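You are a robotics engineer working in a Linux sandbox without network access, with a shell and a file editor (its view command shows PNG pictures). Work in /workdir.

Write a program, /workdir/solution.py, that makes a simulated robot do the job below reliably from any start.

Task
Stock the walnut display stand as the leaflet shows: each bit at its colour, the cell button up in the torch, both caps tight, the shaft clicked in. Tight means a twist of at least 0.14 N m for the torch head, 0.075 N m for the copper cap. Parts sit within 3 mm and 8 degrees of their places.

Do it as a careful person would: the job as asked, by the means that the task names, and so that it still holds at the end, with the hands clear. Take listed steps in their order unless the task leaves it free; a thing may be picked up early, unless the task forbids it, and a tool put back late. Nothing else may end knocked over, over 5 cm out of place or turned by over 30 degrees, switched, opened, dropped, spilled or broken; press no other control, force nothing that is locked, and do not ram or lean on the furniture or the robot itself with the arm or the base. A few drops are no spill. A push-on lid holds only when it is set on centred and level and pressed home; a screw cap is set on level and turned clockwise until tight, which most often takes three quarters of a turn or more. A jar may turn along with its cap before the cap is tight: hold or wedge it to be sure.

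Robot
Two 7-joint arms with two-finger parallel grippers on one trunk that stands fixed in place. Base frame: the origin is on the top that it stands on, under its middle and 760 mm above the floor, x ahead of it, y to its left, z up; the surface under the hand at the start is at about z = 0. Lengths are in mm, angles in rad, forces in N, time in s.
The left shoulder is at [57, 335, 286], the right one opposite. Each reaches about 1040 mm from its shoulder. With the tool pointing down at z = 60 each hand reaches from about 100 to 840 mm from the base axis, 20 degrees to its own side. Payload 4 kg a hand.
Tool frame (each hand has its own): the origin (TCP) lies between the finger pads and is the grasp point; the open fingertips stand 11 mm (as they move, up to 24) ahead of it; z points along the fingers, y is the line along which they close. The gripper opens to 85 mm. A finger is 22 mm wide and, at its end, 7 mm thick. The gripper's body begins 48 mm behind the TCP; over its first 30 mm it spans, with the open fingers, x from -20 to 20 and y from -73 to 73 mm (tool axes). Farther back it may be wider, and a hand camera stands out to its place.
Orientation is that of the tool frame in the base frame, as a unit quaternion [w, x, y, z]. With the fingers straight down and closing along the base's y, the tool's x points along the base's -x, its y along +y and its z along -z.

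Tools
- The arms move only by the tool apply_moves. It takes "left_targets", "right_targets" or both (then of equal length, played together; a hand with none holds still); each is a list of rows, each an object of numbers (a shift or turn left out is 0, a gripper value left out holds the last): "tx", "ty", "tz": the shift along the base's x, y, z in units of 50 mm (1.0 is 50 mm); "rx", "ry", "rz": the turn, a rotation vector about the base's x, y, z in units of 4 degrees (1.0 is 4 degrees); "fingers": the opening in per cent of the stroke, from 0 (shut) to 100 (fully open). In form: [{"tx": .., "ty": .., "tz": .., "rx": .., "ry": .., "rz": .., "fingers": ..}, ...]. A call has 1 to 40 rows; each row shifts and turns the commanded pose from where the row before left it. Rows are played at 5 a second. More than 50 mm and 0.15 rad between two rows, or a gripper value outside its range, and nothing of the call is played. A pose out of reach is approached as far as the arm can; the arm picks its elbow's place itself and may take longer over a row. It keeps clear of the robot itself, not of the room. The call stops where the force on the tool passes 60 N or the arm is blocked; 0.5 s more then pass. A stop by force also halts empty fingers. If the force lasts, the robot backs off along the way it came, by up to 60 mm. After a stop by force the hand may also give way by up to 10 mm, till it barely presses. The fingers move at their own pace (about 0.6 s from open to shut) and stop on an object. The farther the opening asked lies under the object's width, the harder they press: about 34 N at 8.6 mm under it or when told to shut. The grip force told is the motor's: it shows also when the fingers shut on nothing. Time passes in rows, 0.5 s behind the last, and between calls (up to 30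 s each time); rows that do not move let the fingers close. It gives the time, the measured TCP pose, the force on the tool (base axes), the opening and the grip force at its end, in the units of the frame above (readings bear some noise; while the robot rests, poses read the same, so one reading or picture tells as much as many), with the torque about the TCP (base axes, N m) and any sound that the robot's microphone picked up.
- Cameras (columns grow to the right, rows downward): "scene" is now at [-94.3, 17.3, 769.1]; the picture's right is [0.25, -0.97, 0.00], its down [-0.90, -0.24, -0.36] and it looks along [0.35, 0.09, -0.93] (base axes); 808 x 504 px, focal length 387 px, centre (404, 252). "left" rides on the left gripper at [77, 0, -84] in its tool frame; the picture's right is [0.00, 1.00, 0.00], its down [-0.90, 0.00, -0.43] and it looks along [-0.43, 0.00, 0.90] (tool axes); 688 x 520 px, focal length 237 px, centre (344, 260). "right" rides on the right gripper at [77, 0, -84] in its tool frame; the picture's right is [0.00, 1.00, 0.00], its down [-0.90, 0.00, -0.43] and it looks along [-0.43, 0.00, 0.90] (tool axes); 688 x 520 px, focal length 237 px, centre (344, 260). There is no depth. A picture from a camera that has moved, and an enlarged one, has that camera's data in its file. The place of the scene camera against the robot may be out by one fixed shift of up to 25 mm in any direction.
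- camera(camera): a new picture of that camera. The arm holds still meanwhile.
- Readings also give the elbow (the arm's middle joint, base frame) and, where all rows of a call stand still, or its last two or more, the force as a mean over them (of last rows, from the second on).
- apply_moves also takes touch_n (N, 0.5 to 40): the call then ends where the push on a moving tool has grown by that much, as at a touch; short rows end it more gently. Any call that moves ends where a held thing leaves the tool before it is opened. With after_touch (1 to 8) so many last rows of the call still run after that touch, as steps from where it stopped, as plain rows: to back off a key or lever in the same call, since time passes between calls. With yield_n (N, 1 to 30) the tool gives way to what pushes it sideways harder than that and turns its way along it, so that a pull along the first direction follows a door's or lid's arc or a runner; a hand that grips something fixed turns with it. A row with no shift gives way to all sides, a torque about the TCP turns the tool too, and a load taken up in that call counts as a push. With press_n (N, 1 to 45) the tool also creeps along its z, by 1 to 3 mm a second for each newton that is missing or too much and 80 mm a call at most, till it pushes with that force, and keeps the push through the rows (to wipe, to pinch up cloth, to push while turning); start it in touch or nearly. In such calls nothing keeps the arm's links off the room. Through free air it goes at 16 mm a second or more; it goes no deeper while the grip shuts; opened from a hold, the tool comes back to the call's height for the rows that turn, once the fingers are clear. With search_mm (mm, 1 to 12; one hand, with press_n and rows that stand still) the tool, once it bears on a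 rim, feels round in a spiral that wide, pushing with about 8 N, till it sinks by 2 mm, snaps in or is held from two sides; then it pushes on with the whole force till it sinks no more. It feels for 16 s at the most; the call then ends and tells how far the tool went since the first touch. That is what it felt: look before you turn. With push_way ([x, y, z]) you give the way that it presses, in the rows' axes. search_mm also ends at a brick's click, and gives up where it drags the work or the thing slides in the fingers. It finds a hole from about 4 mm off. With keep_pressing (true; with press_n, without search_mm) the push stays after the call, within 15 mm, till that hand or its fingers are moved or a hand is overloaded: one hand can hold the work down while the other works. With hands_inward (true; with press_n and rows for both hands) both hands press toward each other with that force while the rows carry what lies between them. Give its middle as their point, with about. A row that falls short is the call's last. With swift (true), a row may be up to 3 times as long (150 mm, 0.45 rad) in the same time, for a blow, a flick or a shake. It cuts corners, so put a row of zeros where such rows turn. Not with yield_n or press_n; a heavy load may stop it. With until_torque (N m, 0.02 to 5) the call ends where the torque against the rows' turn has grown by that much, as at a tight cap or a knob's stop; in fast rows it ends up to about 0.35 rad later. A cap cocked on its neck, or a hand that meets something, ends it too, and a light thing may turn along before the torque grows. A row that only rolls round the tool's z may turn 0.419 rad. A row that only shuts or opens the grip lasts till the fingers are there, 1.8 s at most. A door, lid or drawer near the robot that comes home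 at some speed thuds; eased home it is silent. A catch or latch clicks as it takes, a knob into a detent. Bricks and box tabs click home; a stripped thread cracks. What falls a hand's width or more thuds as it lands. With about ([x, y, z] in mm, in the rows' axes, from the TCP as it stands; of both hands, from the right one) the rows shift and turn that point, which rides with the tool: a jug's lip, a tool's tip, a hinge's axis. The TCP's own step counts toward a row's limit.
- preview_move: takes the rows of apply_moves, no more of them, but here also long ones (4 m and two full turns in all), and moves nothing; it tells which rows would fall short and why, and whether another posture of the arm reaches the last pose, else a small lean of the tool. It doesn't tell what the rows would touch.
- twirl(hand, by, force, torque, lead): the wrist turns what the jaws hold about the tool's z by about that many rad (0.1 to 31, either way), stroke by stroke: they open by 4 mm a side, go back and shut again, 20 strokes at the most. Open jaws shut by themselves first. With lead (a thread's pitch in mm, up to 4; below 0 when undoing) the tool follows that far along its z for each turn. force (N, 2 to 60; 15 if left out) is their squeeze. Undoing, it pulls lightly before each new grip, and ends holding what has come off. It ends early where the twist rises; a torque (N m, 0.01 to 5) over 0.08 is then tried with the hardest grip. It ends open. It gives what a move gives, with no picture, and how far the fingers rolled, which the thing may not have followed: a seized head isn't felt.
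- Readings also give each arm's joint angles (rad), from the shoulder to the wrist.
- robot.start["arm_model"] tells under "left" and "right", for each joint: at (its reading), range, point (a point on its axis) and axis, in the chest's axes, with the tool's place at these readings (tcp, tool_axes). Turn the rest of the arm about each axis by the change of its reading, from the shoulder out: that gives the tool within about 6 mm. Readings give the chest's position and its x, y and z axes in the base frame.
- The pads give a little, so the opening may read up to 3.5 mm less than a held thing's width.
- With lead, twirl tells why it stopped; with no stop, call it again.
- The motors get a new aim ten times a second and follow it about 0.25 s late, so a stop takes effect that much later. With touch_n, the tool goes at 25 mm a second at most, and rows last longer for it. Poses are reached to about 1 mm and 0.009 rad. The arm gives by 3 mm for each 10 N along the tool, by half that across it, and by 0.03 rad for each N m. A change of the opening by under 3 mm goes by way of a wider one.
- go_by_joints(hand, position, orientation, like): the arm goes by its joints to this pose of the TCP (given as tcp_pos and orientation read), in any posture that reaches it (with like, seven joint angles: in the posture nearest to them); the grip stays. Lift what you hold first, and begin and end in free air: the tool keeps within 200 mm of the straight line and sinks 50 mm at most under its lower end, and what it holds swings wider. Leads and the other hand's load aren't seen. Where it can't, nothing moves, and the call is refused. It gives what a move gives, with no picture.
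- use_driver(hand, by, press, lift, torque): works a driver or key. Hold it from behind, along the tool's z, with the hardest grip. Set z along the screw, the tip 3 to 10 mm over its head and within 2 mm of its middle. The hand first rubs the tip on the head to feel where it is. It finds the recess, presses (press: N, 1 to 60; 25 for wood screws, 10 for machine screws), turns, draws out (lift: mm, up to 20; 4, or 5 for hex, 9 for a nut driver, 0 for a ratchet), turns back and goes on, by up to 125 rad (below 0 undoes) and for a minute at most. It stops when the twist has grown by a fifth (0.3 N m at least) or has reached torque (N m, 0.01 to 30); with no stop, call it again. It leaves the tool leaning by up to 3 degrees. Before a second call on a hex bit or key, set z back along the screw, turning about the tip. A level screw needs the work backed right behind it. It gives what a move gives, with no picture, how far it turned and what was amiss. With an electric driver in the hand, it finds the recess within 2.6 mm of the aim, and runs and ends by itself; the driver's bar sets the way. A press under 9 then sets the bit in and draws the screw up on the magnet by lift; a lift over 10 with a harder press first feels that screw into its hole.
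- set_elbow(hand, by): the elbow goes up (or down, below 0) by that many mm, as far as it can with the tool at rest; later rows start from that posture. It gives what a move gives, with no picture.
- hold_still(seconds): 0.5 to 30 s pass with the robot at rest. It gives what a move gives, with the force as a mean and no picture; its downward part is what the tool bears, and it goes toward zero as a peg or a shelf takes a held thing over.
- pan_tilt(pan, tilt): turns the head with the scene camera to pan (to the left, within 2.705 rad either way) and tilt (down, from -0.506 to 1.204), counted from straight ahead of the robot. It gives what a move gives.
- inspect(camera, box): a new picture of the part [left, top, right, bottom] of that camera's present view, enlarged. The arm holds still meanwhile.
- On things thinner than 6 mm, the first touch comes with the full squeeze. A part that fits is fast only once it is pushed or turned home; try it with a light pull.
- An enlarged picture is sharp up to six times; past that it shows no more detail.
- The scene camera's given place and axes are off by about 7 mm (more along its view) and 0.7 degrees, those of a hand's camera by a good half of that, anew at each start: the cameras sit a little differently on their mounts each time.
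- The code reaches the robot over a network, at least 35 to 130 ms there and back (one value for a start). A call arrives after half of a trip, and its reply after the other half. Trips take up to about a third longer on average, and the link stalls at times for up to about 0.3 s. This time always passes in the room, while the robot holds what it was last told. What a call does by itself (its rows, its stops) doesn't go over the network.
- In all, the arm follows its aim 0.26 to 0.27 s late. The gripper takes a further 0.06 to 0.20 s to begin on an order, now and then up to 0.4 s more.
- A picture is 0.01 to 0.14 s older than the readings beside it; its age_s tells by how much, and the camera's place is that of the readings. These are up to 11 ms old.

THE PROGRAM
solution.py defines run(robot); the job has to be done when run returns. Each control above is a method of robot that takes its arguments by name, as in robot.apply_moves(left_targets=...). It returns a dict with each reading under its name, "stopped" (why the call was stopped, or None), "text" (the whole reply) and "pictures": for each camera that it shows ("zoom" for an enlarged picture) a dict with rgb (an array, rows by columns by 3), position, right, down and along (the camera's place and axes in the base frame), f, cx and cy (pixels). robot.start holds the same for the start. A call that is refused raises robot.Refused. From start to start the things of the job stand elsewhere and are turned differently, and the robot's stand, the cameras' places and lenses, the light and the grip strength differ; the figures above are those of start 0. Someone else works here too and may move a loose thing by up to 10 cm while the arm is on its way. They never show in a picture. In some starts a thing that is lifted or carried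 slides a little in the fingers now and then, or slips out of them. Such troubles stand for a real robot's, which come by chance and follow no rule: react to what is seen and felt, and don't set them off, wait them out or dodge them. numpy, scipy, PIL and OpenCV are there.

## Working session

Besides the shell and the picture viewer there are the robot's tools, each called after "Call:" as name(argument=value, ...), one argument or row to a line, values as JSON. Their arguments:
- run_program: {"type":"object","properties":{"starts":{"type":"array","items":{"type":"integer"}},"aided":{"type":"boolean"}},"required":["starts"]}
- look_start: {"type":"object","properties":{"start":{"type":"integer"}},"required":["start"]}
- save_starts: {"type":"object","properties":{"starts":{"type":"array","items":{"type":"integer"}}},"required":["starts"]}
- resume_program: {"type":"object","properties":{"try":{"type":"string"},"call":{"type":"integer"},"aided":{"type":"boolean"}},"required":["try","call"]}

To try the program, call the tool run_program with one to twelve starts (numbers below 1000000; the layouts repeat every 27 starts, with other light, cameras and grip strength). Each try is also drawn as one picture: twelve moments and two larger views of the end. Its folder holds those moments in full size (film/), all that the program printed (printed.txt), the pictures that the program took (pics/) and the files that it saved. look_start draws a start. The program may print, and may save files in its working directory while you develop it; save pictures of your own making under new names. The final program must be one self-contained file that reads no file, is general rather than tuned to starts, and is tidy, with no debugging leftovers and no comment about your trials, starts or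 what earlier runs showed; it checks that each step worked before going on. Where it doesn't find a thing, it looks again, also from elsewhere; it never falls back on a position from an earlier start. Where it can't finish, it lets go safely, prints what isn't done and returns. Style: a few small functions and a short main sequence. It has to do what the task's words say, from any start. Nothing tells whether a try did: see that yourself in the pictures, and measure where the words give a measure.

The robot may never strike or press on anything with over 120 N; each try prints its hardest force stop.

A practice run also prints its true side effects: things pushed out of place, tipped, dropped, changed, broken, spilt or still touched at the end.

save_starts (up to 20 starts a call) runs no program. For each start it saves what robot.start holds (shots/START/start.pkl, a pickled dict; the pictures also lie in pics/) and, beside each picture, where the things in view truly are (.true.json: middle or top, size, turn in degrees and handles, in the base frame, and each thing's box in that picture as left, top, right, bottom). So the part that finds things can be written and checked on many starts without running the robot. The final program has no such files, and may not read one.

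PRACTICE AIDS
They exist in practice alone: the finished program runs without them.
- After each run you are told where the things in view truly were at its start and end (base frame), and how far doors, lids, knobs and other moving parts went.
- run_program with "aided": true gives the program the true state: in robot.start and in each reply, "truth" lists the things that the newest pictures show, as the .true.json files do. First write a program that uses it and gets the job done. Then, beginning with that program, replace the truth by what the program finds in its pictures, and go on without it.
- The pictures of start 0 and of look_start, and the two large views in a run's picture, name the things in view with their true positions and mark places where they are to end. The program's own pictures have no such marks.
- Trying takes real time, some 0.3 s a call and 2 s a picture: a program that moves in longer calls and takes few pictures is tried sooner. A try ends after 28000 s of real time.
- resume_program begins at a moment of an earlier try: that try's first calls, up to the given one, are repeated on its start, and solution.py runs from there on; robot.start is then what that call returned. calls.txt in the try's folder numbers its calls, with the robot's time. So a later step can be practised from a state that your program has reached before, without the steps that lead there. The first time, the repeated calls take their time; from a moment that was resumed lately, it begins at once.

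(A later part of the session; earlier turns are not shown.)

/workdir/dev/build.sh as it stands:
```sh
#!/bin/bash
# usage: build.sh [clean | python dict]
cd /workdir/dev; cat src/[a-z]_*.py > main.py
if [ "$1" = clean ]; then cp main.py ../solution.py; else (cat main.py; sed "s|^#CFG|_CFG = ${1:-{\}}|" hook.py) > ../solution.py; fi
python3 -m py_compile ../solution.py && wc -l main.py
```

```bash
cd /workdir/dev; cat src/e_job.py
```

```text
# ---------------------------------------------------------------- what is where

TOURS = [[(340, 190), (450, 400), (210, 330)],      # x and sideways distance of the hands for overviews
         [(330, 480), (480, 250), (230, 110)]]
SURE = 0.3                                          # support that counts as seeing a thing


class Bench:
    """All that is known about the hands and the things on the table."""

    def __init__(self, robot):
        self.hands = [Hand(robot, "right"), Hand(robot, "left")]
        self.stand, *self.trays = make_boards()
        self.leaflet = make_leaflet()
        self.parts = make_parts(self.stand, *self.trays)
        self.clutter = None                         # while the table is yet to be looked over
        self.first_views, self.first_solids = [], []
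        self.failures, self.done = [], []
        for part in self.parts[4:]:
            part.parent, part.local = part.tray, pose(*part.nest)

    def things(self):
        """The things whose place is known."""
        def is_known(thing):
            return not isinstance(thing, Thing) or thing.local is not None and is_known(thing.parent)

        return [thing for thing in [self.stand, *self.trays, self.leaflet, *self.parts] if is_known(thing)]

    def riders(self, board):
        return [part for part in self.parts if part.parent is board and part.local is not None]

    def obstacles(self, but=None):
        resting = [thing for thing in self.things() if thing is not but and not isinstance(thing.parent, Hand)]
        return Obstacles(solids_of(resting), np.full(GROUND.shape[:2], 125) if self.clutter is None else self.clutter)

    def lose(self, thing, news="is not where it was"):
        if isinstance(thing, Part):
            thing.last = thing.middle
        thing.parent = thing.local = self.clutter = None
        raise Mishap(f"the {thing.name} {news}")

    def screen(self):
        """The leaflet's solids, which hide what is behind them."""
        return [] if self.leaflet.local is None else solids_of([self.leaflet])

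    def bad_luck(self, hand, tool):
        """The cost of poses like those in or over which the hand has failed before."""
        return sum(cost for other, failed, cost in self.failures if other is hand
                   and norm((tool - failed)[:2, 3]) < 25 and norm((tool - failed)[:3, :3]) < 0.55)


def park(bench, hand):
    if not hand.parked:
        travel(bench, hand, pose(290, 520 * hand.sign, 330, 150 * hand.sign) @ DOWN)
        hand.parked = True


def make_room(bench, hand):
    """Parks the other hand."""
    park(bench, next(other for other in bench.hands if other is not hand))


def tour(bench, stations):
    """Takes both hands from station to station high over the table; gives each hand as it arrives."""
    for x, y in stations:
        for hand in sorted(bench.hands, key=lambda hand: hand.sign * hand.measured[1, 3]):
            target = pose(x, y * hand.sign, 390) @ DOWN
            if hand.is_contorted():
                hand.move(raised(hand.aim, max(390 - hand.aim[2, 3], 0)))
                hand.by_joints(target)
            travel(bench, hand, target, 85)
        yield from bench.hands


def overviews(bench, stations):
    return [hand.picture((145, 0, 543, 301)) for hand in tour(bench, stations)]


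def enlargements(bench, stations, points):
    """For each point, enlarged pictures of it from those stations that have it in plain view."""
    views = [[] for _ in points]
    for hand in tour(bench, stations) if points else ():
        taken, eye = [], hand.pose @ hand.lens.pose
        for point, own in zip(points, views):
            x, y, z = apply(inv(eye), point)
            sightline = np.linspace(point, eye[:3, 3], 50)
            is_clear = np.all(floor_under(sightline, bench.screen() + TRUNK) < sightline[:, 2])
            if is_clear and abs(x) < z and -z < y < 0.25 * z and len(own) < 5:
                view = next((view for view in taken if view.shows(point, 160)), None) or hand.look(point, 110)
                taken.append(view)
                own.append(view)
    return views


def close_views(bench, hand):
    """Pictures of the stand from three places, with the wrist turned three ways."""
    x, y = bench.stand.pose[:2, 3]
    make_room(bench, hand)
    views = []
    for wrist, aside in ((2.1, -40), (0, 0), (-2.1, 40), (-1, 0), (1, 40)):
        tools = [pose(max(x, 215), y + aside * hand.sign, 175, yaw) @ pose(30) @ DOWN for yaw in range(0, 360, 10)]
        tool = min(tools, key=lambda tool: abs(posture(hand.sign, tool)[6] - wrist))
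        if len(views) < 3 and hand.can_reach(tool):
            travel(bench, hand, tool)
            views.append(hand.picture((165, 40, 523, 311)))
    return views


def calibrate(bench, views):
    """Learns how each camera sits on its hand from pictures of the stand; tells whether that worked."""
    stand = bench.stand
    if not any(find_board([view], stand) > 1.2 * SURE for view in views):
        return False
    rough, matches = stand.pose, []
    yaws = np.arctan2(rough[1, 0], rough[0, 0]) / DEG + np.arange(-6, 7, 3)
    for view in views + [view for hand in bench.hands for view in close_views(bench, hand)]:
        if find_board([view], stand, yaws=yaws) > SURE and norm((stand.pose - rough)[:3, 3]) < 25:
            matches.append(Match(view, stand, [], 3))
    stand.local = rough
    views = [match.view for match in matches]
    if len(views) < 6:
        return False
    unknowns = [(stand, rigid(rough[:3, 3]), (20, 20, 0, 0, 0, 5))]
    unknowns += [(hand.lens, LENS, (3, 3, 3, 0.5, 0.5, 0.5)) for hand in bench.hands]
    adjust([(view, stand) for view in views], unknowns, [], (15, 3, 2, 1.5, 1), matches)
    if min(support([view], [stand], []) for view in views) > 0.8 * SURE:
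        return True
    for hand in bench.hands:
        hand.lens.local = LENS
    return False


def find_boards(bench, views):
    """Confirms or finds the stand, the trays and the leaflet; those not seen become unknown."""
    taken = []
    for board in [bench.stand, *bench.trays, bench.leaflet]:
        riders = bench.riders(board)
        yaws = range(-110, -69, 2) if board is bench.leaflet else range(0, 360, 3)
        score = 0 if board.local is None else slide(views, board, riders, (4, 2), 5, riders) + 0.08
        if score < 1.3 * SURE:
            score, board.local = max((score, board.local), (find_board(views, board, riders, taken, yaws), board.local),
                                     key=lambda fit: fit[0])
        if score < (0.8 if bench.first_views else 1) * SURE:
            board.local = None
        else:
            taken.append(board)
    for hand in bench.hands if bench.leaflet in taken else ():
        sheet = [apply(bench.leaflet.pose, bench.leaflet.holes[0])]
        paper = np.vstack([view.rgb[view.mask(sheet, -5)] for view in views if view.lens is hand.lens])
        if len(paper) > 2000:
            white = np.percentile(paper, 60, axis=0)
            hand.lens.gains = white.mean() / white


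def cues_for(bench, part, views, earlier):
    """Marks in the overviews what has changed since earlier ones, or else what may be the part by its looks."""
    parts = [thing for thing in bench.things() if isinstance(thing, Part)]
    ignored, cues = solids_of(parts) + bench.screen(), []
    holes = [apply(board.pose, hole) for board in bench.things() if board not in parts for hole in board.holes]
    stand = solids_of({bench.stand} & set(bench.things()))
    for view, before in itertools.zip_longest(views, earlier):
        if before:
            small = [hole for hole in holes if np.ptp(hole, axis=0).max() < 36]
            cues.append(cue(view, novelty(view, before, bench.first_solids), ignored + small))
        elif part.colour:
            cues.append(cue(view, without_long_patches(view, likeness(view, part.colour), part), ignored + stand))
        else:
            cues.append(cue(view, without_long_patches(view, novelty(view), part), ignored + holes))
    return cues


def settle(bench, part):
    """Notes what a part that was found stands in, or that it lies flat if it all but does."""
    for parent, place in part.places(bench.things()):
        off = inv(parent.pose @ place) @ part.pose
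        is_there = norm((apply(off, part.centre) - part.centre) / [3, 3, 6]) < 1 and off[2, 2] > 0.98
        if is_there and (part.turns > 1 or part.faces == 24 or off[0, 0] > 0.99):
            part.parent, part.local = parent, place
            return
    up = grip_frames(part)[0][:3, 2]
    if up @ part.pose[2, :3] > np.cos(4 * DEG):
        middle = rigid(part.middle)
        flat = middle @ rigid(turn=np.cross(part.pose[:3, :3] @ up, [0, 0, 1])) @ inv(middle) @ part.pose
        lowest = apply(flat, part.corners)[:, 2].min()
        floor = min((0, 19, 32), key=lambda z: abs(z - lowest))
        if abs(floor - lowest) < 3.2:
            part.local = raised(flat, floor - lowest)


def leads_for(bench, part, views, cues):
    """The places that deserve a closer look for a part."""
    others = bench.things()
    spots = sightings(cues, part, others)
    for parent, place in part.places(others) if bench.first_views else ():
        part.parent, part.local = parent, place
        if support(views, [part], others) > 0.7 * SURE:
            spots = [part.middle] + [spot for spot in spots if norm(spot - part.middle) > 25]
    part.parent = part.local = None
    return spots


def search(bench, parts, views, earlier, stations, least):
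    """Looks closely at the places where the overviews suggest each part; the clearest finds come first."""
    leads, finds, others = [], [], bench.things()
    for part in parts:
        cues = cues_for(bench, part, views, earlier)
        if not bench.first_views and part.tray in others:
            part.parent, part.local = part.tray, pose(*part.nest)
            if outline_scores(cues, part, part.pose[None, :3, :3], part.middle[None], 1.5)[0] > 0.32:
                continue
            part.parent = part.local = None
        leads += [(part, cues, spot) for spot in leads_for(bench, part, views, cues)]
    for (part, cues, spot), close in zip(leads, enlargements(bench, stations, [spot for *_, spot in leads])):
        if len(close) > 1:
            finds.append((examine(cues, close, part, spot, others) * nearness(part, spot), part, part.pose))
            part.local = None
    for score, part, where in sorted(finds, key=lambda find: -find[0]):
        gaps = [norm(other.middle - apply(where, part.centre)) for other in parts if other.local is not None]
        if score > least and part.local is None and min(gaps, default=99) > 18:
            part.put(None, where)
            settle(bench, part)


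def survey(bench, wanted, views=None):
    """Looks over the table, from further stations too, till the boards and the parts wanted are found."""
    bench.clutter = None
    views, stations = views or overviews(bench, TOURS[0]), TOURS[0]
    for attempt in range(0 if bench.first_views else 1, 3):
        if attempt == 2:
            views, stations = views + overviews(bench, TOURS[1]), TOURS[0] + TOURS[1]
        find_boards(bench, views)
        search(bench, [part for part in wanted if part.local is None], views,
               bench.first_views * (attempt != 1), stations[::-1], (0.4, 0.46, 0.36)[attempt])
        missing = [thing.name for thing in [bench.stand, *bench.trays, bench.leaflet, *wanted] if thing.local is None]
        if not missing:
            break
        print("Not seen so far:", ", ".join(missing))
    bench.clutter = map_clutter(views, bench.things(), bench.screen())


def get_bearings(bench):
    """Calibrates the cameras and finds everything, keeping the first pictures to compare later ones with."""
    for _ in range(3):
        views = overviews(bench, TOURS[0])
        if calibrate(bench, views):
            survey(bench, bench.parts[:4], views)
            bench.first_views = views
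            bench.first_solids = solids_of(thing for thing in bench.things() if isinstance(thing, Part))
            return
    raise Mishap("the stand cannot be made out")


def sight(bench, view, thing, least=SURE):
    """Refines the place of a thing from a close picture; tells whether it is there."""
    before, others = thing.local, bench.things()
    if isinstance(thing, Part):
        score = refit([view], thing, others, 2 if thing.parent else 7)
    else:
        score = slide([view], thing, others, (4, 2, 1), 4, bench.riders(thing) if thing in bench.trays else ())
    if score < SURE:
        thing.local = before
    return score >= least


def look_down(bench, thing, point):
    """A close picture of a point on a tray or on the rail, which also refines the place of what carries it."""
    point = apply(thing.pose, point)
    hand, board = bench.hands[int(point[1] > 0)], thing.parent or thing
    tools = [pose(*point[:2], 170, yaw) @ DOWN for yaw in range(0, 360, 30)]
    obstacles = bench.obstacles()
    make_room(bench, hand)
    travel(bench, hand, min(tools, key=lambda tool: strain(hand, tool) + obstacles.crowding(tool, 85)
                            + abs(posture(hand.sign, tool)[6] - hand.reading("joint angles")[6])), 85)
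    view = hand.look(point, 100)
    if not sight(bench, view, board):
        bench.lose(board)
    return view


def match_bits(bench, rail):
    """Gives each bit the hole in the rail whose dot has its colour."""
    view = look_down(bench, rail, (0, 0, 16))
    dots = np.array([spot_colour(view, apply(rail.pose, level(ring(1.2), 16, x, -6))) for x, _ in RAIL_HOLES])
    bits = [part for part in bench.parts if part.holder is rail]
    view = look_down(bench, rail.tray, (0, -3, 30))
    bands = [side_colour(view, bit) for bit in bits]
    seen = [support([view], [bit], bench.things()) for bit in bits]
    misfit = np.abs(np.subtract.outer(dots, bands)) - np.outer(1 - np.abs(dots), seen)
    places = [(bit.nest, bit.parent, bit.local) for bit in bits]
    for bit, dot, k in zip(bits, dots, linear_sum_assignment(misfit)[1]):
        bit.nest, bit.parent, bit.local = places[k]
        bit.colour = (np.angle(dot) / DEG, 20, 0.2) if abs(dot) > 0.5 else None


# ---------------------------------------------------------------- the steps

def hover_over(tool, opening):
    """A pose above a grasp from which the camera sees the part and the fingers are clear of it."""
    lowest = apply(tool, hand_points(round(opening)))[:, 2].min()
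    return raised(tool, max(70, 100 - lowest))


def check_place(bench, view, part):
    """Refines the place of a part, or of what it rides on, from a close picture."""
    if part.parent and not sight(bench, view, part.parent):
        bench.lose(part.parent)
    parent, local, score = part.parent, part.local, support([view], [part], bench.things())
    if parent is None or score < 1.3 * SURE:
        found = refit([view], part, bench.things(), 7)
        if parent and found < score + 0.08:
            part.local, found = local, score
        if found < 0.9 * SURE:
            bench.lose(part)
    if part.name == "compass" and part.pose[2, 2] > 0.9:
        part.local = part.local @ pose(yaw=needle_turn(view, part))


def shove(bench, part):
    """Pushes a part that the fingers cannot get round to where there is more room."""
    hand, start, end = Planner(bench, part).shove()
    make_room(bench, hand)
    travel(bench, hand, hover_over(start, 0), 0)
    hand.move(start, 5, touch_n=4) or hand.move(end, 5, touch_n=10)
    hand.move(hover_over(hand.aim, 0), 15)
    bench.failures.append((hand, start, 20))
    bench.lose(part, "had to be pushed clear")


def approach(bench, part):
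    """Plans, hovers over the part and looks, till the picture bears out the plan."""
    for _ in range(5):
        plan = plan_move(bench, part) or shove(bench, part)
        hand, assumed, span = plan.hand, part.pose, plan.grip.span
        tool = assumed @ plan.grip.tool
        travel(bench, hand, hover_over(tool, span), span + GAP + 20)
        if "fall short" in hand.preview(path(hand.aim, tool)):
            bench.failures.append((hand, tool, 10))
            continue
        check_place(bench, hand.look(part.middle, 110 if part.parent else 25 + part.size.max() / 2), part)
        moved = inv(assumed) @ part.pose
        if norm(moved[:3, 3]) < 5 and norm(turn_of(moved)[:2 if part.faces == part.turns == 24 else 3]) < 10 * DEG:
            return plan
    raise Mishap(f"the {part.name} cannot be got at")


def pick(bench, part, plan):
    """Lowers the fingers round the part, feeling for anything in the way, shuts them and lifts."""
    hand, above, tool, span = plan.hand, plan.hand.aim, part.pose @ plan.grip.tool, plan.grip.span
    heights, tips = apply(part.pose, part.corners)[:, 2], apply(tool, hand_points(round(span)))[:, 2].min()
    thin = tips < heights.min() + 1.3
    hand.play(path(hand.aim, raised(tool, heights.max() + 8 - tips), 15), span + GAP)
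    hand.move(raised(tool, -1.5 * thin), 2.5 if thin else 5, touch_n=2.5 if thin else 4)
    blocked = hand.pose[2, 3] > tool[2, 3] + 1.8 or not hand.is_at(tool)
    off = (inv(tool) @ hand.pose)[:3, 3] * [0.7, 0, 0.7]
    if not blocked:
        hand.grip(0)
    if blocked or not -4.5 < hand.opening - span < 3.5:
        hand.grip(span + GAP + 4)
        hand.move(raised(hand.aim, above[2, 3] - hand.aim[2, 3]), 15)
        bench.failures.append((hand, tool, 4))
        bench.lose(part, "was missed by the fingers")
    part.parent, part.local = hand, inv(plan.grip.tool @ rigid(off))
    hand.load, hand.span, hand.heard = part, hand.opening, ""
    hand.move(raised(hand.aim, 20), 7)


def take_aim(bench, hand, goal, half_width, slip):
    """Looks at the load and the goal together; gives the tool's pose that puts the one in the other."""
    mouth = apply(goal.pose, hand.load.centre)
    mouth[2] = apply(goal.pose, hand.load.corners)[:, 2].min() + goal.depth
    view = hand.look(mouth + [0, 0, half_width / 10], half_width)
    if goal.parent and unit(view.eye[:3, 3] - mouth)[2] > 0.5:
        board = goal.parent.parent or goal.parent
        if half_width > 60 and not sight(bench, view, board):
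            bench.lose(board)
        if goal.parent is not board:
            sight(bench, view, goal.parent)
    fit_load(view, hand.load, bench.things(), slip)
    if not slip:
        fit_swing(view, hand.load)
    return goal.pose @ inv(hand.load.local)


def insert(bench, hand, goal, tool):
    """Lowers the load into its goal. Where it lands on the rim, looks, lifts a little and aims again."""
    part = hand.load
    for aside in [(0, 0)] * 5 + [*ring(1.5, 5)]:
        aimed = pose(*aside) @ tool
        if goal.depth:
            hand.move(raised(aimed, goal.depth + 3), 6)
        inside = raised(aimed, max(goal.depth - 3, -2.5)) if goal.depth else hand.aim
        hand.play(path(hand.aim, inside, 1.2) + path(inside, raised(aimed, -2.5), 2.5), touch_n=5)
        if hand.pose[2, 3] - tool[2, 3] < max(goal.depth - 1.4, 0) or not goal.depth:
            break
        tool = take_aim(bench, hand, goal, 45, 0)
    if part.clicks and goal.parent is part.holder:
        hand.move(raised(aimed, -8), 2.5, touch_n=22)
        return "snap" in hand.heard or "click" in hand.heard
    if goal.depth and hand.pose[2, 3] - tool[2, 3] > 1.2:
        hand.move(raised(aimed, -3.5), 2.5, touch_n=10)
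    return hand.pose[2, 3] - tool[2, 3] < (max(goal.depth / 3, 1.4) if goal.depth else 5)


def let_go(hand):
    """Opens the fingers and draws the hand back."""
    hand.load = None
    hand.grip(hand.span + GAP + 1)
    hand.move(hover_over(hand.aim, hand.span), 15)


def put(bench, hand, goal):
    """Carries the load to a goal, puts it in and lets go."""
    part = hand.load
    for _ in range(2):
        travel(bench, hand, raised(goal.pose @ inv(part.local), goal.depth + 20))
        if insert(bench, hand, goal, take_aim(bench, hand, goal, 100, 10)):
            part.parent, part.local = goal.parent, goal.local
            let_go(hand)
            return
        hand.move(raised(hand.aim, 10), 10)
    bench.failures.append((hand, hand.aim, 4))
    raise Mishap(f"the {part.name} does not go in")


def put_back(bench, hand, origin):
    """Returns the load to where it came from, or else lowers it till it touches something and lets go."""
    part = hand.load
    try:
        put(bench, hand, origin)
    except Mishap:
        if hand.load:
            hand.move(raised(hand.aim, -hand.aim[2, 3]), 5, touch_n=4)
            let_go(hand)
        bench.lose(part, "could not be put back")


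def confirm(bench, hand, part):
    """Looks whether a part that was let go is where it should be, if enough of it is in view."""
    view = hand.look(part.middle, 70)
    if tally([view], [part], bench.things())[1] > 40 and not sight(bench, view, part, 0):
        bench.lose(part)


def carry(bench, part):
    """Takes a part one move nearer to its seat; if that fails, back to where it was."""
    plan = approach(bench, part)
    sunk = solids_of([part.parent])[0][:, 2].max() - apply(part.pose, part.corners)[:, 2].min() if part.parent else 0
    origin = Goal(part.parent, part.local, sunk * (sunk > 1))
    pick(bench, part, plan)
    try:
        put(bench, plan.hand, plan.goal)
    except Mishap:
        if plan.hand.load:
            put_back(bench, plan.hand, origin)
        raise
    confirm(bench, plan.hand, part)


def screw(bench, part):
    """Turns a cap that sits on its neck clockwise till it is tight."""
    obstacles, (span, _, length) = bench.obstacles(but=part), part.size
    grip = pose(z=part.holds[0] + 1) @ DOWN @ pose(z=-fingertip(span))

    def cost(hand, yaw):
        sweep = [part.pose @ pose(yaw=yaw - back) @ grip for back in range(0, 136, 45)]
        wrist = hand.sign * posture(hand.sign, sweep[0])[6]
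        return (4 * hand.parked + abs(wrist + 1) + bench.bad_luck(hand, sweep[0])
                + sum(strain(hand, tool) + obstacles.crowding(tool, span + GAP) for tool in sweep))

    hand, yaw = min(itertools.product(bench.hands, range(0, 360, 20)), key=lambda way: cost(*way))
    tool = part.pose @ pose(yaw=yaw) @ grip
    make_room(bench, hand)
    travel(bench, hand, hover_over(tool, span), span + GAP + 4)
    hand.move(raised(tool, length), 20)
    reason = hand.move(tool, 5, touch_n=4)
    for _ in range(4):
        reason = reason or hand.call("twirl", hand=hand.side, by=24, force=15, torque=part.torque, lead=1.5)
    sunk = tool[2, 3] - hand.measured[2, 3]
    hand.grip(span + GAP + 4)
    hand.move(hover_over(hand.aim, span), 15)
    if "torque asked for" not in (reason or ""):
        bench.failures.append((hand, tool, 4))
        bench.lose(part, "is not tight")
    part.local = raised(part.local, -np.clip(sunk, 0, 4))
    confirm(bench, hand, part)


def stock(bench, part):
    """Gets one part into its place, looking afresh after each mishap."""
    for _ in range(12):
        try:
            if bench.clutter is None or part not in bench.things():
                survey(bench, [part])
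            if not {part, bench.stand} <= set(bench.things()):
                return
            if part.parent is not part.holder:
                carry(bench, part)
            if part.parent is part.holder:
                if part.torque:
                    screw(bench, part)
                if part.name == "bit rail" and part.tray in bench.things():
                    match_bits(bench, part)
                bench.done.append(part)
                return
        except Mishap as mishap:
            print(f"{part.name}: {mishap}")


def run(robot):
    bench = Bench(robot)
    try:
        get_bearings(bench)
        for part in bench.parts:
            if part.holder is bench.stand or part.holder in bench.done:
                stock(bench, part)
    except Mishap as mishap:
        print(mishap)
    for hand in bench.hands:
        park(bench, hand)
    undone = [part.name for part in bench.parts if part not in bench.done]
    print("Not done: " + ", ".join(undone) if undone else "The stand is stocked.")
```

```bash
cd /workdir/dev; cat hook.py; ./build.sh "{'maxbad':10}"; cp -r src bak/src020; cat lg lh
```

```text
# ================================================================ development hook
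import pickle as _pk, json as _json, os as _os, time as _time, traceback as _tb, io as _io
np.set_printoptions(suppress=True, linewidth=250, precision=2)
_CFG = {}
#CFG
_S = dict(n=0, clock=0, log=None, rec=[], bench=None, depth=0, truth={}, armed=None, dropped=set(), imgs={})
def _log(*a):
    if _S['log']: _print(f"[{_S['n']:3d} {_S['clock']:6.1f}]", *a, file=_S['log'], flush=True)
def _p(T):
    if T is None: return 'None'
    tilt = np.arccos(np.clip(T[2, 2], -1, 1)) / DEG
    if 10 < tilt < 170: return f"({T[0,3]:.1f},{T[1,3]:.1f},{T[2,3]:.1f} z>{np.arctan2(T[1,2],T[0,2])/DEG:.0f} t{tilt:.1f} r{np.arctan2(T[2,1],-T[2,0])/DEG:.0f})"
    return f"({T[0,3]:.1f},{T[1,3]:.1f},{T[2,3]:.1f} y{np.arctan2(-T[0,1],T[1,1])/DEG:.1f} t{tilt:.1f})"
def _tr(part):
    key = {'cell': 'purple cell', 'pen': 'pocket pen', 'pry bar': 'mini pry bar'}.get(part.name, part.name)
    t = next((v for k, v in _S['truth'].items() if k.endswith(key)), None)
    if not t or part.local is None: return ''
    return f" TRUE off {part.middle - t['centre']} tilt {t['tilt']} yaw {t['yaw']}"
class _Rec:
    def __init__(s, robot): s._r = robot; s.start = robot.start; s.Refused = robot.Refused
    def __getattr__(s, name):
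        def f(**kw):
            side = kw.get('hand') or kw.get('camera') or ('left' if 'left_targets' in kw else 'right')
            rows = kw.get(side + '_targets', [])
            if name == 'apply_moves' and _S['armed'] and len(rows) >= 4 and 'touch_n' not in kw:
                span, _S['armed'] = _S['armed'], None; k = int(_S['rng'].integers(1, len(rows) - 1))
                rows = [dict(r) for r in rows[:k + 2]]; rows[k]['fingers'] = min((span + 12) / .85, 100)
                _log('FORCED DROP'); f(**{side + '_targets': rows}); r = f(**{side + '_targets': [{'fingers': 0}]}); r['stopped'] = 'drop'; return r
            try: r = getattr(s._r, name)(**kw)
            except s.Refused as e:
                _log('REFUSED', name, str(e)[:300]); raise
            _S['n'] += 1; _S['clock'] = r.get('clock', _S['clock'])
            tr = r.get('truth')
            for t in (tr.get('things', []) if isinstance(tr, dict) else tr or []): _S['truth'][t['name']] = t
            q = dict(r); q['pictures'] = {k: {**v, 'rgb': cv2.imencode('.png', np.asarray(v['rgb']))[1]} for k, v in r.get('pictures', {}).items()}
            if _S.get('recf'): _pk.dump((name, kw, q), _S['recf']); _S['recf'].flush()
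            if name == 'preview_move':
                if 'short' in r['text']: _log('preview', r['text'][:420])
            elif name != 'inspect':
                extra = [l for l in r['text'].split('\n') if not l.startswith(('left_', 'right_', 'chest', 'head', 'clock', 'left j', 'right j', 'truth'))]
                _log('  ', side[0], name[:5], len(rows), {k: v for k, v in kw.items() if k in ('touch_n', 'press_n', 'search_mm', 'by', 'torque')} or '', r[side + '_tcp_pos'], 'F', r[side + '_ft_force'], 'o', r[side + '_opening'], 'j7', round(r[side + '_joint angles'][6], 1), ' | '.join(extra).split('; the commanded pose')[0].replace('the force on the tool changed by as much as was asked', 'TOUCH')[:330])
            return r
        return f
_QUIET = ('find_board', 'examine', 'slide', 'refit', 'fit_load')
def _wrap(name, show, before=None):
    f = globals()[name]
    def g(*a, **k):
        if before: before(*a, **k)
        t = _time.process_time(); _S['depth'] += name in _QUIET
        try: r = f(*a, **k)
        finally: _S['depth'] -= name in _QUIET
        if _S['depth'] == 0 and show and (m := show(r, *a, **k)): _log(name, m, f'{_time.process_time()-t:.1f}s')
        return r
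    globals()[name] = g
_wrap('find_board', lambda r, v, t, *a, **k: f'{t.name} {r:.2f} {_p(t.local)}')
_wrap('slide', lambda r, v, t, *a, **k: f'{t.name} {r:.2f} {_p(t.pose)}')
_wrap('refit', lambda r, v, t, *a, **k: f'{t.name} {r:.2f} {_p(t.pose)}{_tr(t)}')
_wrap('support', lambda r, v, t, *a, **k: f'{[x.name for x in t][:2]} {r:.2f}' if len(v) == 1 else None)
_wrap('fit_freely', None)
_wrap('examine', lambda r, c, v, t, s, o: f'{t.name} {r:.2f} sup {support(v,[t],o):.2f} views {len(v)} {_p(t.pose)}{_tr(t)}')
_wrap('settle', lambda r, b, t: f'{t.name} {t.parent and t.parent.name} {_p(t.pose)}{_tr(t)}')
_wrap('leads_for', lambda r, c, t, *a: f'{t.name} {np.round(r).astype(int).tolist()}')
_wrap('plan_move', lambda r, b, t: 'none' if r is None else f'{t.name} {r.hand.side} cost {r.cost:.1f} pick{_p(t.pose@r.grip.tool)} put{_p(r.goal.pose@r.grip.tool)} span {r.grip.span:.1f} to {r.goal.parent and r.goal.parent.name} drop {r.goal.drop:.0f}')
_wrap('insert', lambda r, b, h, g, tool: f'{h.load.name} {r} off {(h.measured-tool)[:3,3]} depth {g.depth}')
def _b4(v, p, *a): _S['was'] = p.pose
_wrap('fit_load', lambda r, v, p, *a: f"{p.name} {r:.2f} moved {v.tool[:3,:3].T@(p.pose-_S['was'])[:3,3]} {v.tool[:3,:3].T@turn_of(p.pose@inv(_S['was']))/DEG}", _b4)
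_wrap('fit_swing', lambda r, v, p: f"{p.name} moved {v.tool[:3,:3].T@(p.pose-_S['was'])[:3,3]}" if np.abs(p.pose-_S['was']).max() > 1e-6 else None, _b4)
_wrap('take_aim', lambda r, *a: _p(r))
_wrap('match_bits', lambda r, b, _: [(p.name, p.nest[:2], p.colour and round(p.colour[0])) for p in b.parts[10:16]])
_wrap('calibrate', lambda r, b, v: f'{r} {_p(b.stand.local)} ' + ' '.join(f'{(inv(LENS)@h.lens.local)[:3,3]}{turn_of(inv(LENS)@h.lens.local)/DEG}' for h in b.hands))
def _arm(bench, hand, goal):
    k = bench.parts.index(hand.load)
    if k in _CFG.get('drop', ()) and k not in _S['dropped']: _S['dropped'].add(k); _S['armed'] = hand.span
_wrap('put', None, _arm)
def _snap(bench, part, title='====='):
    _log(title, part.name)
    if not _S.get('recf'): return
    class P(_pk.Pickler):
        def persistent_id(s, o):
            if isinstance(o, np.ndarray) and o.shape == (520, 688, 3):
                if id(o) not in _S['imgs']:
                    _S['imgs'][id(o)] = (o, f"img{len(_S['imgs'])}.npy"); np.save('snap/' + _S['imgs'][id(o)][1], o.astype(np.float16))
                return _S['imgs'][id(o)][1]
            return 'robot' if isinstance(o, _Rec) else o.__name__ if isinstance(o, type) and o.__name__ in _CLS else None
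    _os.makedirs('snap', exist_ok=True)
    with open(f"snap/{_S['n']}.pkl", 'wb') as f: P(f).dump((bench, bench.parts.index(part)))
_CLS = ('Bench', 'Hand', 'Thing', 'Part', 'Lens', 'View')
_wrap('stock', None, _snap)
_wrap('survey', None, lambda b, w, *a: _snap(b, w[0], '--- survey'))
def _load(path, robot):
    class U(_pk.Unpickler):
        def persistent_load(s, i): return robot if i == 'robot' else np.load(_os.path.dirname(path) + '/' + i).astype(np.float32) if i.endswith('.npy') else globals()[i]
    bench, k = U(open(path, 'rb')).load()
    for part, new in zip(bench.parts, make_parts(bench.stand, *bench.trays)):
        for key, value in vars(new).items():
            if key not in ('parent', 'local', 'tray', 'holder', 'nest', 'colour', 'last'): setattr(part, key, value)
    bench.leaflet.solids = make_leaflet().solids
    return bench, k
_run, _print = run, print
def print(*a, **k):
    if 'file' in k: return _print(*a, **k)
    _log('PRINT', *a)
    if 'drop' in _CFG and 'slipped' in a[0]: return
    _print(f"{_S['clock']:.0f}s", *a); _S['bad'] = _S.get('bad', 0) + 1
    if _S['bad'] >= _CFG.get('maxbad', 99): raise RuntimeError('too many mishaps')
def run(robot):
    _S['log'] = open('log.txt', 'w'); _S['recf'] = open('rec.pkl', 'wb'); rr = _Rec(robot); t0 = _time.time()
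    _pk.dump(('start', {}, dict(robot.start)), _S['recf'])
    _S['rng'] = np.random.default_rng(int(np.asarray(robot.start['pictures'].get('left', {'rgb': 0})['rgb']).sum()) + _CFG.get('seed', 0))
    if isinstance(_CFG.get('drop'), int): _CFG['drop'] = list(_S['rng'].choice(18, _CFG['drop'], replace=False))
    try:
        if robot.start['clock'] > 0:
            bench, k = _load(_CFG['snap'], rr); _S['n'] = int(_CFG['snap'].split('/')[-1][:-4])
            rr.start = dict(robot.start); rr.start['pictures'] = _pk.load(open('/workdir/shots/0/start.pkl', 'rb'))['pictures']
            todo = _CFG.get('only', range(k, 18))
        elif 'only' in _CFG:
            bench = Bench(rr); get_bearings(bench); todo = _CFG['only']
        else: _run(rr); todo = None
        if todo is not None:
            if 'exp' in _CFG: exec(open('/workdir/dev/' + _CFG['exp']).read(), globals()); experiment(bench)
            for k in todo: stock(bench, bench.parts[k])
            _snap(bench, bench.parts[-1])
    except Exception as e:
        _log(_tb.format_exc()); _print(repr(e)[:150])
    _log('real', round(_time.time() - t0), 'cpu', round(_time.process_time()))
1918 main.py
#!/bin/bash
# lg run from to
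awk -v a=${2:-0} -v b=${3:-9999} '{n=substr($0,2,4)+0} substr($0,1,1)!="[" || (n>=a && n<=b)' /workdir/runs/$1/log.txt | grep -v '^ \|^Traceback\|^$' | sed -E 's/ [0-9.]+s$//; s/stopped in row/@/; s/ \((left|right) hand\)//; s/ apply / /; s/ +/ /g; s/, /,/g' | cut -c1-${W:-250}
#!/bin/bash
# high-level log
W=${W:-190} /workdir/dev/lg "$@" | grep -v '\] [lr] \(apply\|[0-9]\|go_by\)' | grep -v 'preview\|find_board stand\|slide \(beige\|grey\|leaflet\|stand\) *t*r*a*y* 0.[3-9]\|take_aim'
```

Call:
run_program(
  starts=[55,61,63,65],
)

```text
start 55: the program ran to its end; ended at 1285 s after 640 calls; force stops 0; side effects: none; picture: runs/020_start55/film.png
truly, at the start (base frame, mm): walnut display stand middle [259.0, -15.0, 16.0], turned -87.0 degrees; torch barrel middle [513.0, -258.0, 36.0], turned 36.0 degrees; driver handle middle [470.0, 262.0, 39.0], turned -86.0 degrees; pocket pen middle [315.0, -277.0, 65.0], turned -90.0 degrees; mini pry bar middle [335.0, -305.0, 55.0], turned -90.0 degrees; purple cell middle [331.0, -245.0, 38.0], turned -90.0 degrees; bit rail middle [192.0, 235.0, 27.0], turned -89.0 degrees; long red bit middle [233.0, 236.0, 30.0], turned -89.0 degrees; long orange bit middle [272.0, 194.0, 30.0], turned -89.0 degrees; long yellow bit middle [270.0, 278.0, 30.0], turned -89.0 degrees; long green bit middle [232.0, 278.0, 30.0], turned -89.0 degrees; long blue bit middle [271.0, 236.0, 30.0], turned -89.0 degrees; long white bit middle [234.0, 194.0, 30.0], turned -89.0 degrees; brass compass middle [217.0, -221.0, 28.0], turned -90.0 degrees; brass token middle [215.0, -292.0, 23.0], turned -90.0 degrees; torch head middle [273.0, -209.0, 34.0], turned -90.0 degrees
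truly, at the end (base frame, mm): walnut display stand middle [259.0, -15.0, 16.0], turned -87.0 degrees; torch barrel middle [281.0, 88.0, 46.0], turned -88.0 degrees; driver handle middle [284.0, 37.0, 49.0], turned 93.0 degrees; copper capsule middle [281.0, -246.0, 28.0], turned 36.0 degrees; pocket pen middle [323.0, -278.0, 64.0], turned -93.0 degrees; mini pry bar middle [338.0, -298.0, 55.0], turned -82.0 degrees; purple cell middle [281.0, 88.0, 48.0], turned -87.0 degrees; bit rail middle [192.0, 235.0, 27.0], turned -89.0 degrees; long red bit middle [233.0, 235.0, 30.0], turned -89.0 degrees; long orange bit middle [272.0, 194.0, 30.0], turned -89.0 degrees; long yellow bit middle [270.0, 278.0, 30.0], turned -89.0 degrees; long green bit middle [232.0, 277.0, 30.0], turned -89.0 degrees; long blue bit middle [271.0, 236.0, 30.0], turned -89.0 degrees; long white bit middle [234.0, 194.0, 30.0], turned -89.0 degrees; brass compass middle [213.0, -232.0, 28.0], turned -82.0 degrees; brass token middle [221.0, -301.0, 23.0], turned -82.0 degrees
262s torch barrel: the torch barrel could not be put back
351s torch barrel: the right hand cannot get there
566s copper cap: the copper cap could not be put back
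614s Not seen so far: copper cap
646s Not seen so far: copper cap
804s Not seen so far: copper cap
824s torch head: the torch head is not where it was
912s torch head: the torch head was missed by the fingers
982s torch head: the torch head was missed by the fingers
1285s pen: the pen could not be put back
RuntimeError('too many mishaps')

start 61: the program ran to its end; ended at 865 s after 431 calls; force stops 0; side effects: none; picture: runs/020_start61/film.png
truly, at the start (base frame, mm): walnut display stand middle [258.0, 1.0, 16.0], turned -88.0 degrees; torch barrel middle [329.0, -205.0, 41.0], turned -90.0 degrees; driver handle middle [418.0, 290.0, 39.0], turned 12.0 degrees; copper capsule middle [314.0, -339.0, 26.0], turned -142.0 degrees; pocket pen middle [315.0, -277.0, 65.0], turned -90.0 degrees; mini pry bar middle [335.0, -305.0, 55.0], turned -90.0 degrees; purple cell middle [459.0, -249.0, 33.0], turned 135.0 degrees; bit rail middle [185.0, 232.0, 27.0], turned -92.0 degrees; long red bit middle [225.0, 231.0, 30.0], turned -92.0 degrees; long orange bit middle [262.0, 187.0, 30.0], turned -92.0 degrees; long yellow bit middle [265.0, 271.0, 30.0], turned -92.0 degrees; long green bit middle [227.0, 273.0, 30.0], turned -92.0 degrees; long blue bit middle [263.0, 229.0, 30.0], turned -92.0 degrees; long white bit middle [224.0, 189.0, 30.0], turned -92.0 degrees; brass compass middle [217.0, -221.0, 28.0], turned -90.0 degrees; brass token middle [215.0, -292.0, 23.0], turned -90.0 degrees
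truly, at the end (base frame, mm): walnut display stand middle [258.0, 1.0, 16.0], turned -88.0 degrees; torch barrel middle [282.0, 104.0, 46.0], turned -90.0 degrees; driver handle middle [284.0, 52.0, 49.0], turned 32.0 degrees; copper capsule middle [286.0, 2.0, 36.0], turned -93.0 degrees; pocket pen middle [289.0, -46.0, 70.0], turned -57.0 degrees; mini pry bar middle [291.0, -98.0, 60.0], turned -88.0 degrees; bit rail middle [230.0, 54.0, 34.0], turned -88.0 degrees; long red bit middle [230.0, 107.0, 54.0], turned -177.0 degrees; long orange bit middle [231.0, 85.0, 54.0], turned 123.0 degrees; long yellow bit middle [232.0, 64.0, 54.0], turned 137.0 degrees; long green bit middle [232.0, 43.0, 54.0], turned -149.0 degrees; long blue bit middle [234.0, 23.0, 54.0], turned -88.0 degrees; long white bit middle [235.0, 1.0, 54.0], turned -147.0 degrees; brass compass middle [233.0, -48.0, 35.0], turned -86.0 degrees; brass token middle [236.0, -104.0, 40.0], turned -87.0 degrees; torch head middle [282.0, 104.0, 89.0], turned -89.0 degrees
865s The stand is stocked.

start 63: the program ran to its end; ended at 939 s after 504 calls; force stops 0; side effects: none; picture: runs/020_start63/film.png
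truly, at the start (base frame, mm): walnut display stand middle [244.0, -6.0, 16.0], turned -63.0 degrees; torch barrel middle [329.0, -205.0, 41.0], turned -90.0 degrees; driver handle middle [398.0, 244.0, 39.0], turned -17.0 degrees; copper capsule middle [269.0, -301.0, 31.0], turned -90.0 degrees; pocket pen middle [315.0, -277.0, 65.0], turned -90.0 degrees; mini pry bar middle [335.0, -305.0, 55.0], turned -90.0 degrees; purple cell middle [437.0, -284.0, 33.0], turned -4.0 degrees; bit rail middle [210.0, 225.0, 27.0], turned -90.0 degrees; long red bit middle [251.0, 225.0, 30.0], turned -90.0 degrees; long orange bit middle [289.0, 183.0, 30.0], turned -90.0 degrees; long yellow bit middle [289.0, 267.0, 30.0], turned -90.0 degrees; long green bit middle [251.0, 267.0, 30.0], turned -90.0 degrees; long blue bit middle [289.0, 225.0, 30.0], turned -90.0 degrees; long white bit middle [251.0, 183.0, 30.0], turned -90.0 degrees; brass compass middle [217.0, -221.0, 28.0], turned -90.0 degrees; brass token middle [215.0, -292.0, 23.0], turned -90.0 degrees
truly, at the end (base frame, mm): walnut display stand middle [244.0, -6.0, 16.0], turned -63.0 degrees; torch barrel middle [222.0, 98.0, 46.0], turned -65.0 degrees; driver handle middle [246.0, 51.0, 49.0], turned 177.0 degrees; copper capsule middle [268.0, 7.0, 36.0], turned 172.0 degrees; pocket pen middle [291.0, -36.0, 70.0], turned -48.0 degrees; mini pry bar middle [313.0, -82.0, 60.0], turned -63.0 degrees; purple cell middle [223.0, 98.0, 48.0], turned 61.0 degrees; bit rail middle [195.0, 31.0, 34.0], turned -63.0 degrees; long red bit middle [174.0, 79.0, 54.0], turned -153.0 degrees; long orange bit middle [183.0, 60.0, 54.0], turned -93.0 degrees; long yellow bit middle [193.0, 41.0, 54.0], turned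 161.0 degrees; long green bit middle [203.0, 23.0, 54.0], turned -138.0 degrees; long blue bit middle [212.0, 4.0, 54.0], turned 177.0 degrees; long white bit middle [222.0, -15.0, 54.0], turned -123.0 degrees; brass compass middle [242.0, -61.0, 35.0], turned -63.0 degrees; brass token middle [267.0, -111.0, 40.0], turned -63.0 degrees
177s driver handle: the driver handle was missed by the fingers
404s copper cap: the copper cap does not go in
939s The stand is stocked.

start 65: the program ran to its end; ended at 1174 s after 638 calls; force stops 0; side effects: none; picture: runs/020_start65/film.png
truly, at the start (base frame, mm): walnut display stand middle [184.0, -23.0, 16.0], turned -101.0 degrees; torch barrel middle [327.0, -247.0, 36.0], turned 30.0 degrees; driver handle middle [416.0, 255.0, 39.0], turned 26.0 degrees; copper capsule middle [219.0, -301.0, 31.0], turned -90.0 degrees; pocket pen middle [265.0, -277.0, 65.0], turned -90.0 degrees; mini pry bar middle [285.0, -305.0, 55.0], turned -90.0 degrees; purple cell middle [373.0, -285.0, 33.0], turned 104.0 degrees; bit rail middle [142.0, 224.0, 27.0], turned -87.0 degrees; long red bit middle [183.0, 227.0, 30.0], turned -87.0 degrees; long orange bit middle [223.0, 187.0, 30.0], turned -87.0 degrees; long yellow bit middle [219.0, 270.0, 30.0], turned -87.0 degrees; long blue bit middle [221.0, 228.0, 30.0], turned -87.0 degrees; long white bit middle [185.0, 185.0, 30.0], turned -87.0 degrees; brass compass middle [167.0, -221.0, 28.0], turned -90.0 degrees; brass token middle [165.0, -292.0, 23.0], turned -90.0 degrees; torch head middle [223.0, -209.0, 34.0], turned -90.0 degrees
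truly, at the end (base frame, mm): walnut display stand middle [184.0, -23.0, 16.0], turned -101.0 degrees; torch barrel middle [231.0, 72.0, 46.0], turned 16.0 degrees; driver handle middle [221.0, 20.0, 49.0], turned -161.0 degrees; copper capsule middle [211.0, -28.0, 36.0], turned -46.0 degrees; pocket pen middle [202.0, -75.0, 70.0], turned -99.0 degrees; mini pry bar middle [192.0, -126.0, 60.0], turned -101.0 degrees; bit rail middle [167.0, 35.0, 34.0], turned -101.0 degrees; long red bit middle [179.0, 86.0, 54.0], turned -86.0 degrees; long orange bit middle [176.0, 66.0, 54.0], turned 123.0 degrees; long yellow bit middle [172.0, 45.0, 54.0], turned -86.0 degrees; long green bit middle [167.0, 24.0, 54.0], turned -72.0 degrees; long blue bit middle [164.0, 4.0, 54.0], turned -101.0 degrees; long white bit middle [159.0, -17.0, 54.0], turned -101.0 degrees; brass compass middle [148.0, -64.0, 35.0], turned -101.0 degrees; brass token middle [165.0, -291.0, 23.0], turned -90.0 degrees; torch head middle [231.0, 72.0, 89.0], turned -138.0 degrees
491s torch head: the torch head is not tight
1137s token: the left hand cannot get there
1141s token: the left hand cannot get there
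1146s token: the left hand cannot get there
1150s token: the left hand cannot get there
1155s token: the left hand cannot get there
1159s token: the left hand cannot get there
1164s token: the left hand cannot get there
1169s token: the left hand cannot get there
1174s token: the left hand cannot get there
RuntimeError('too many mishaps')
```

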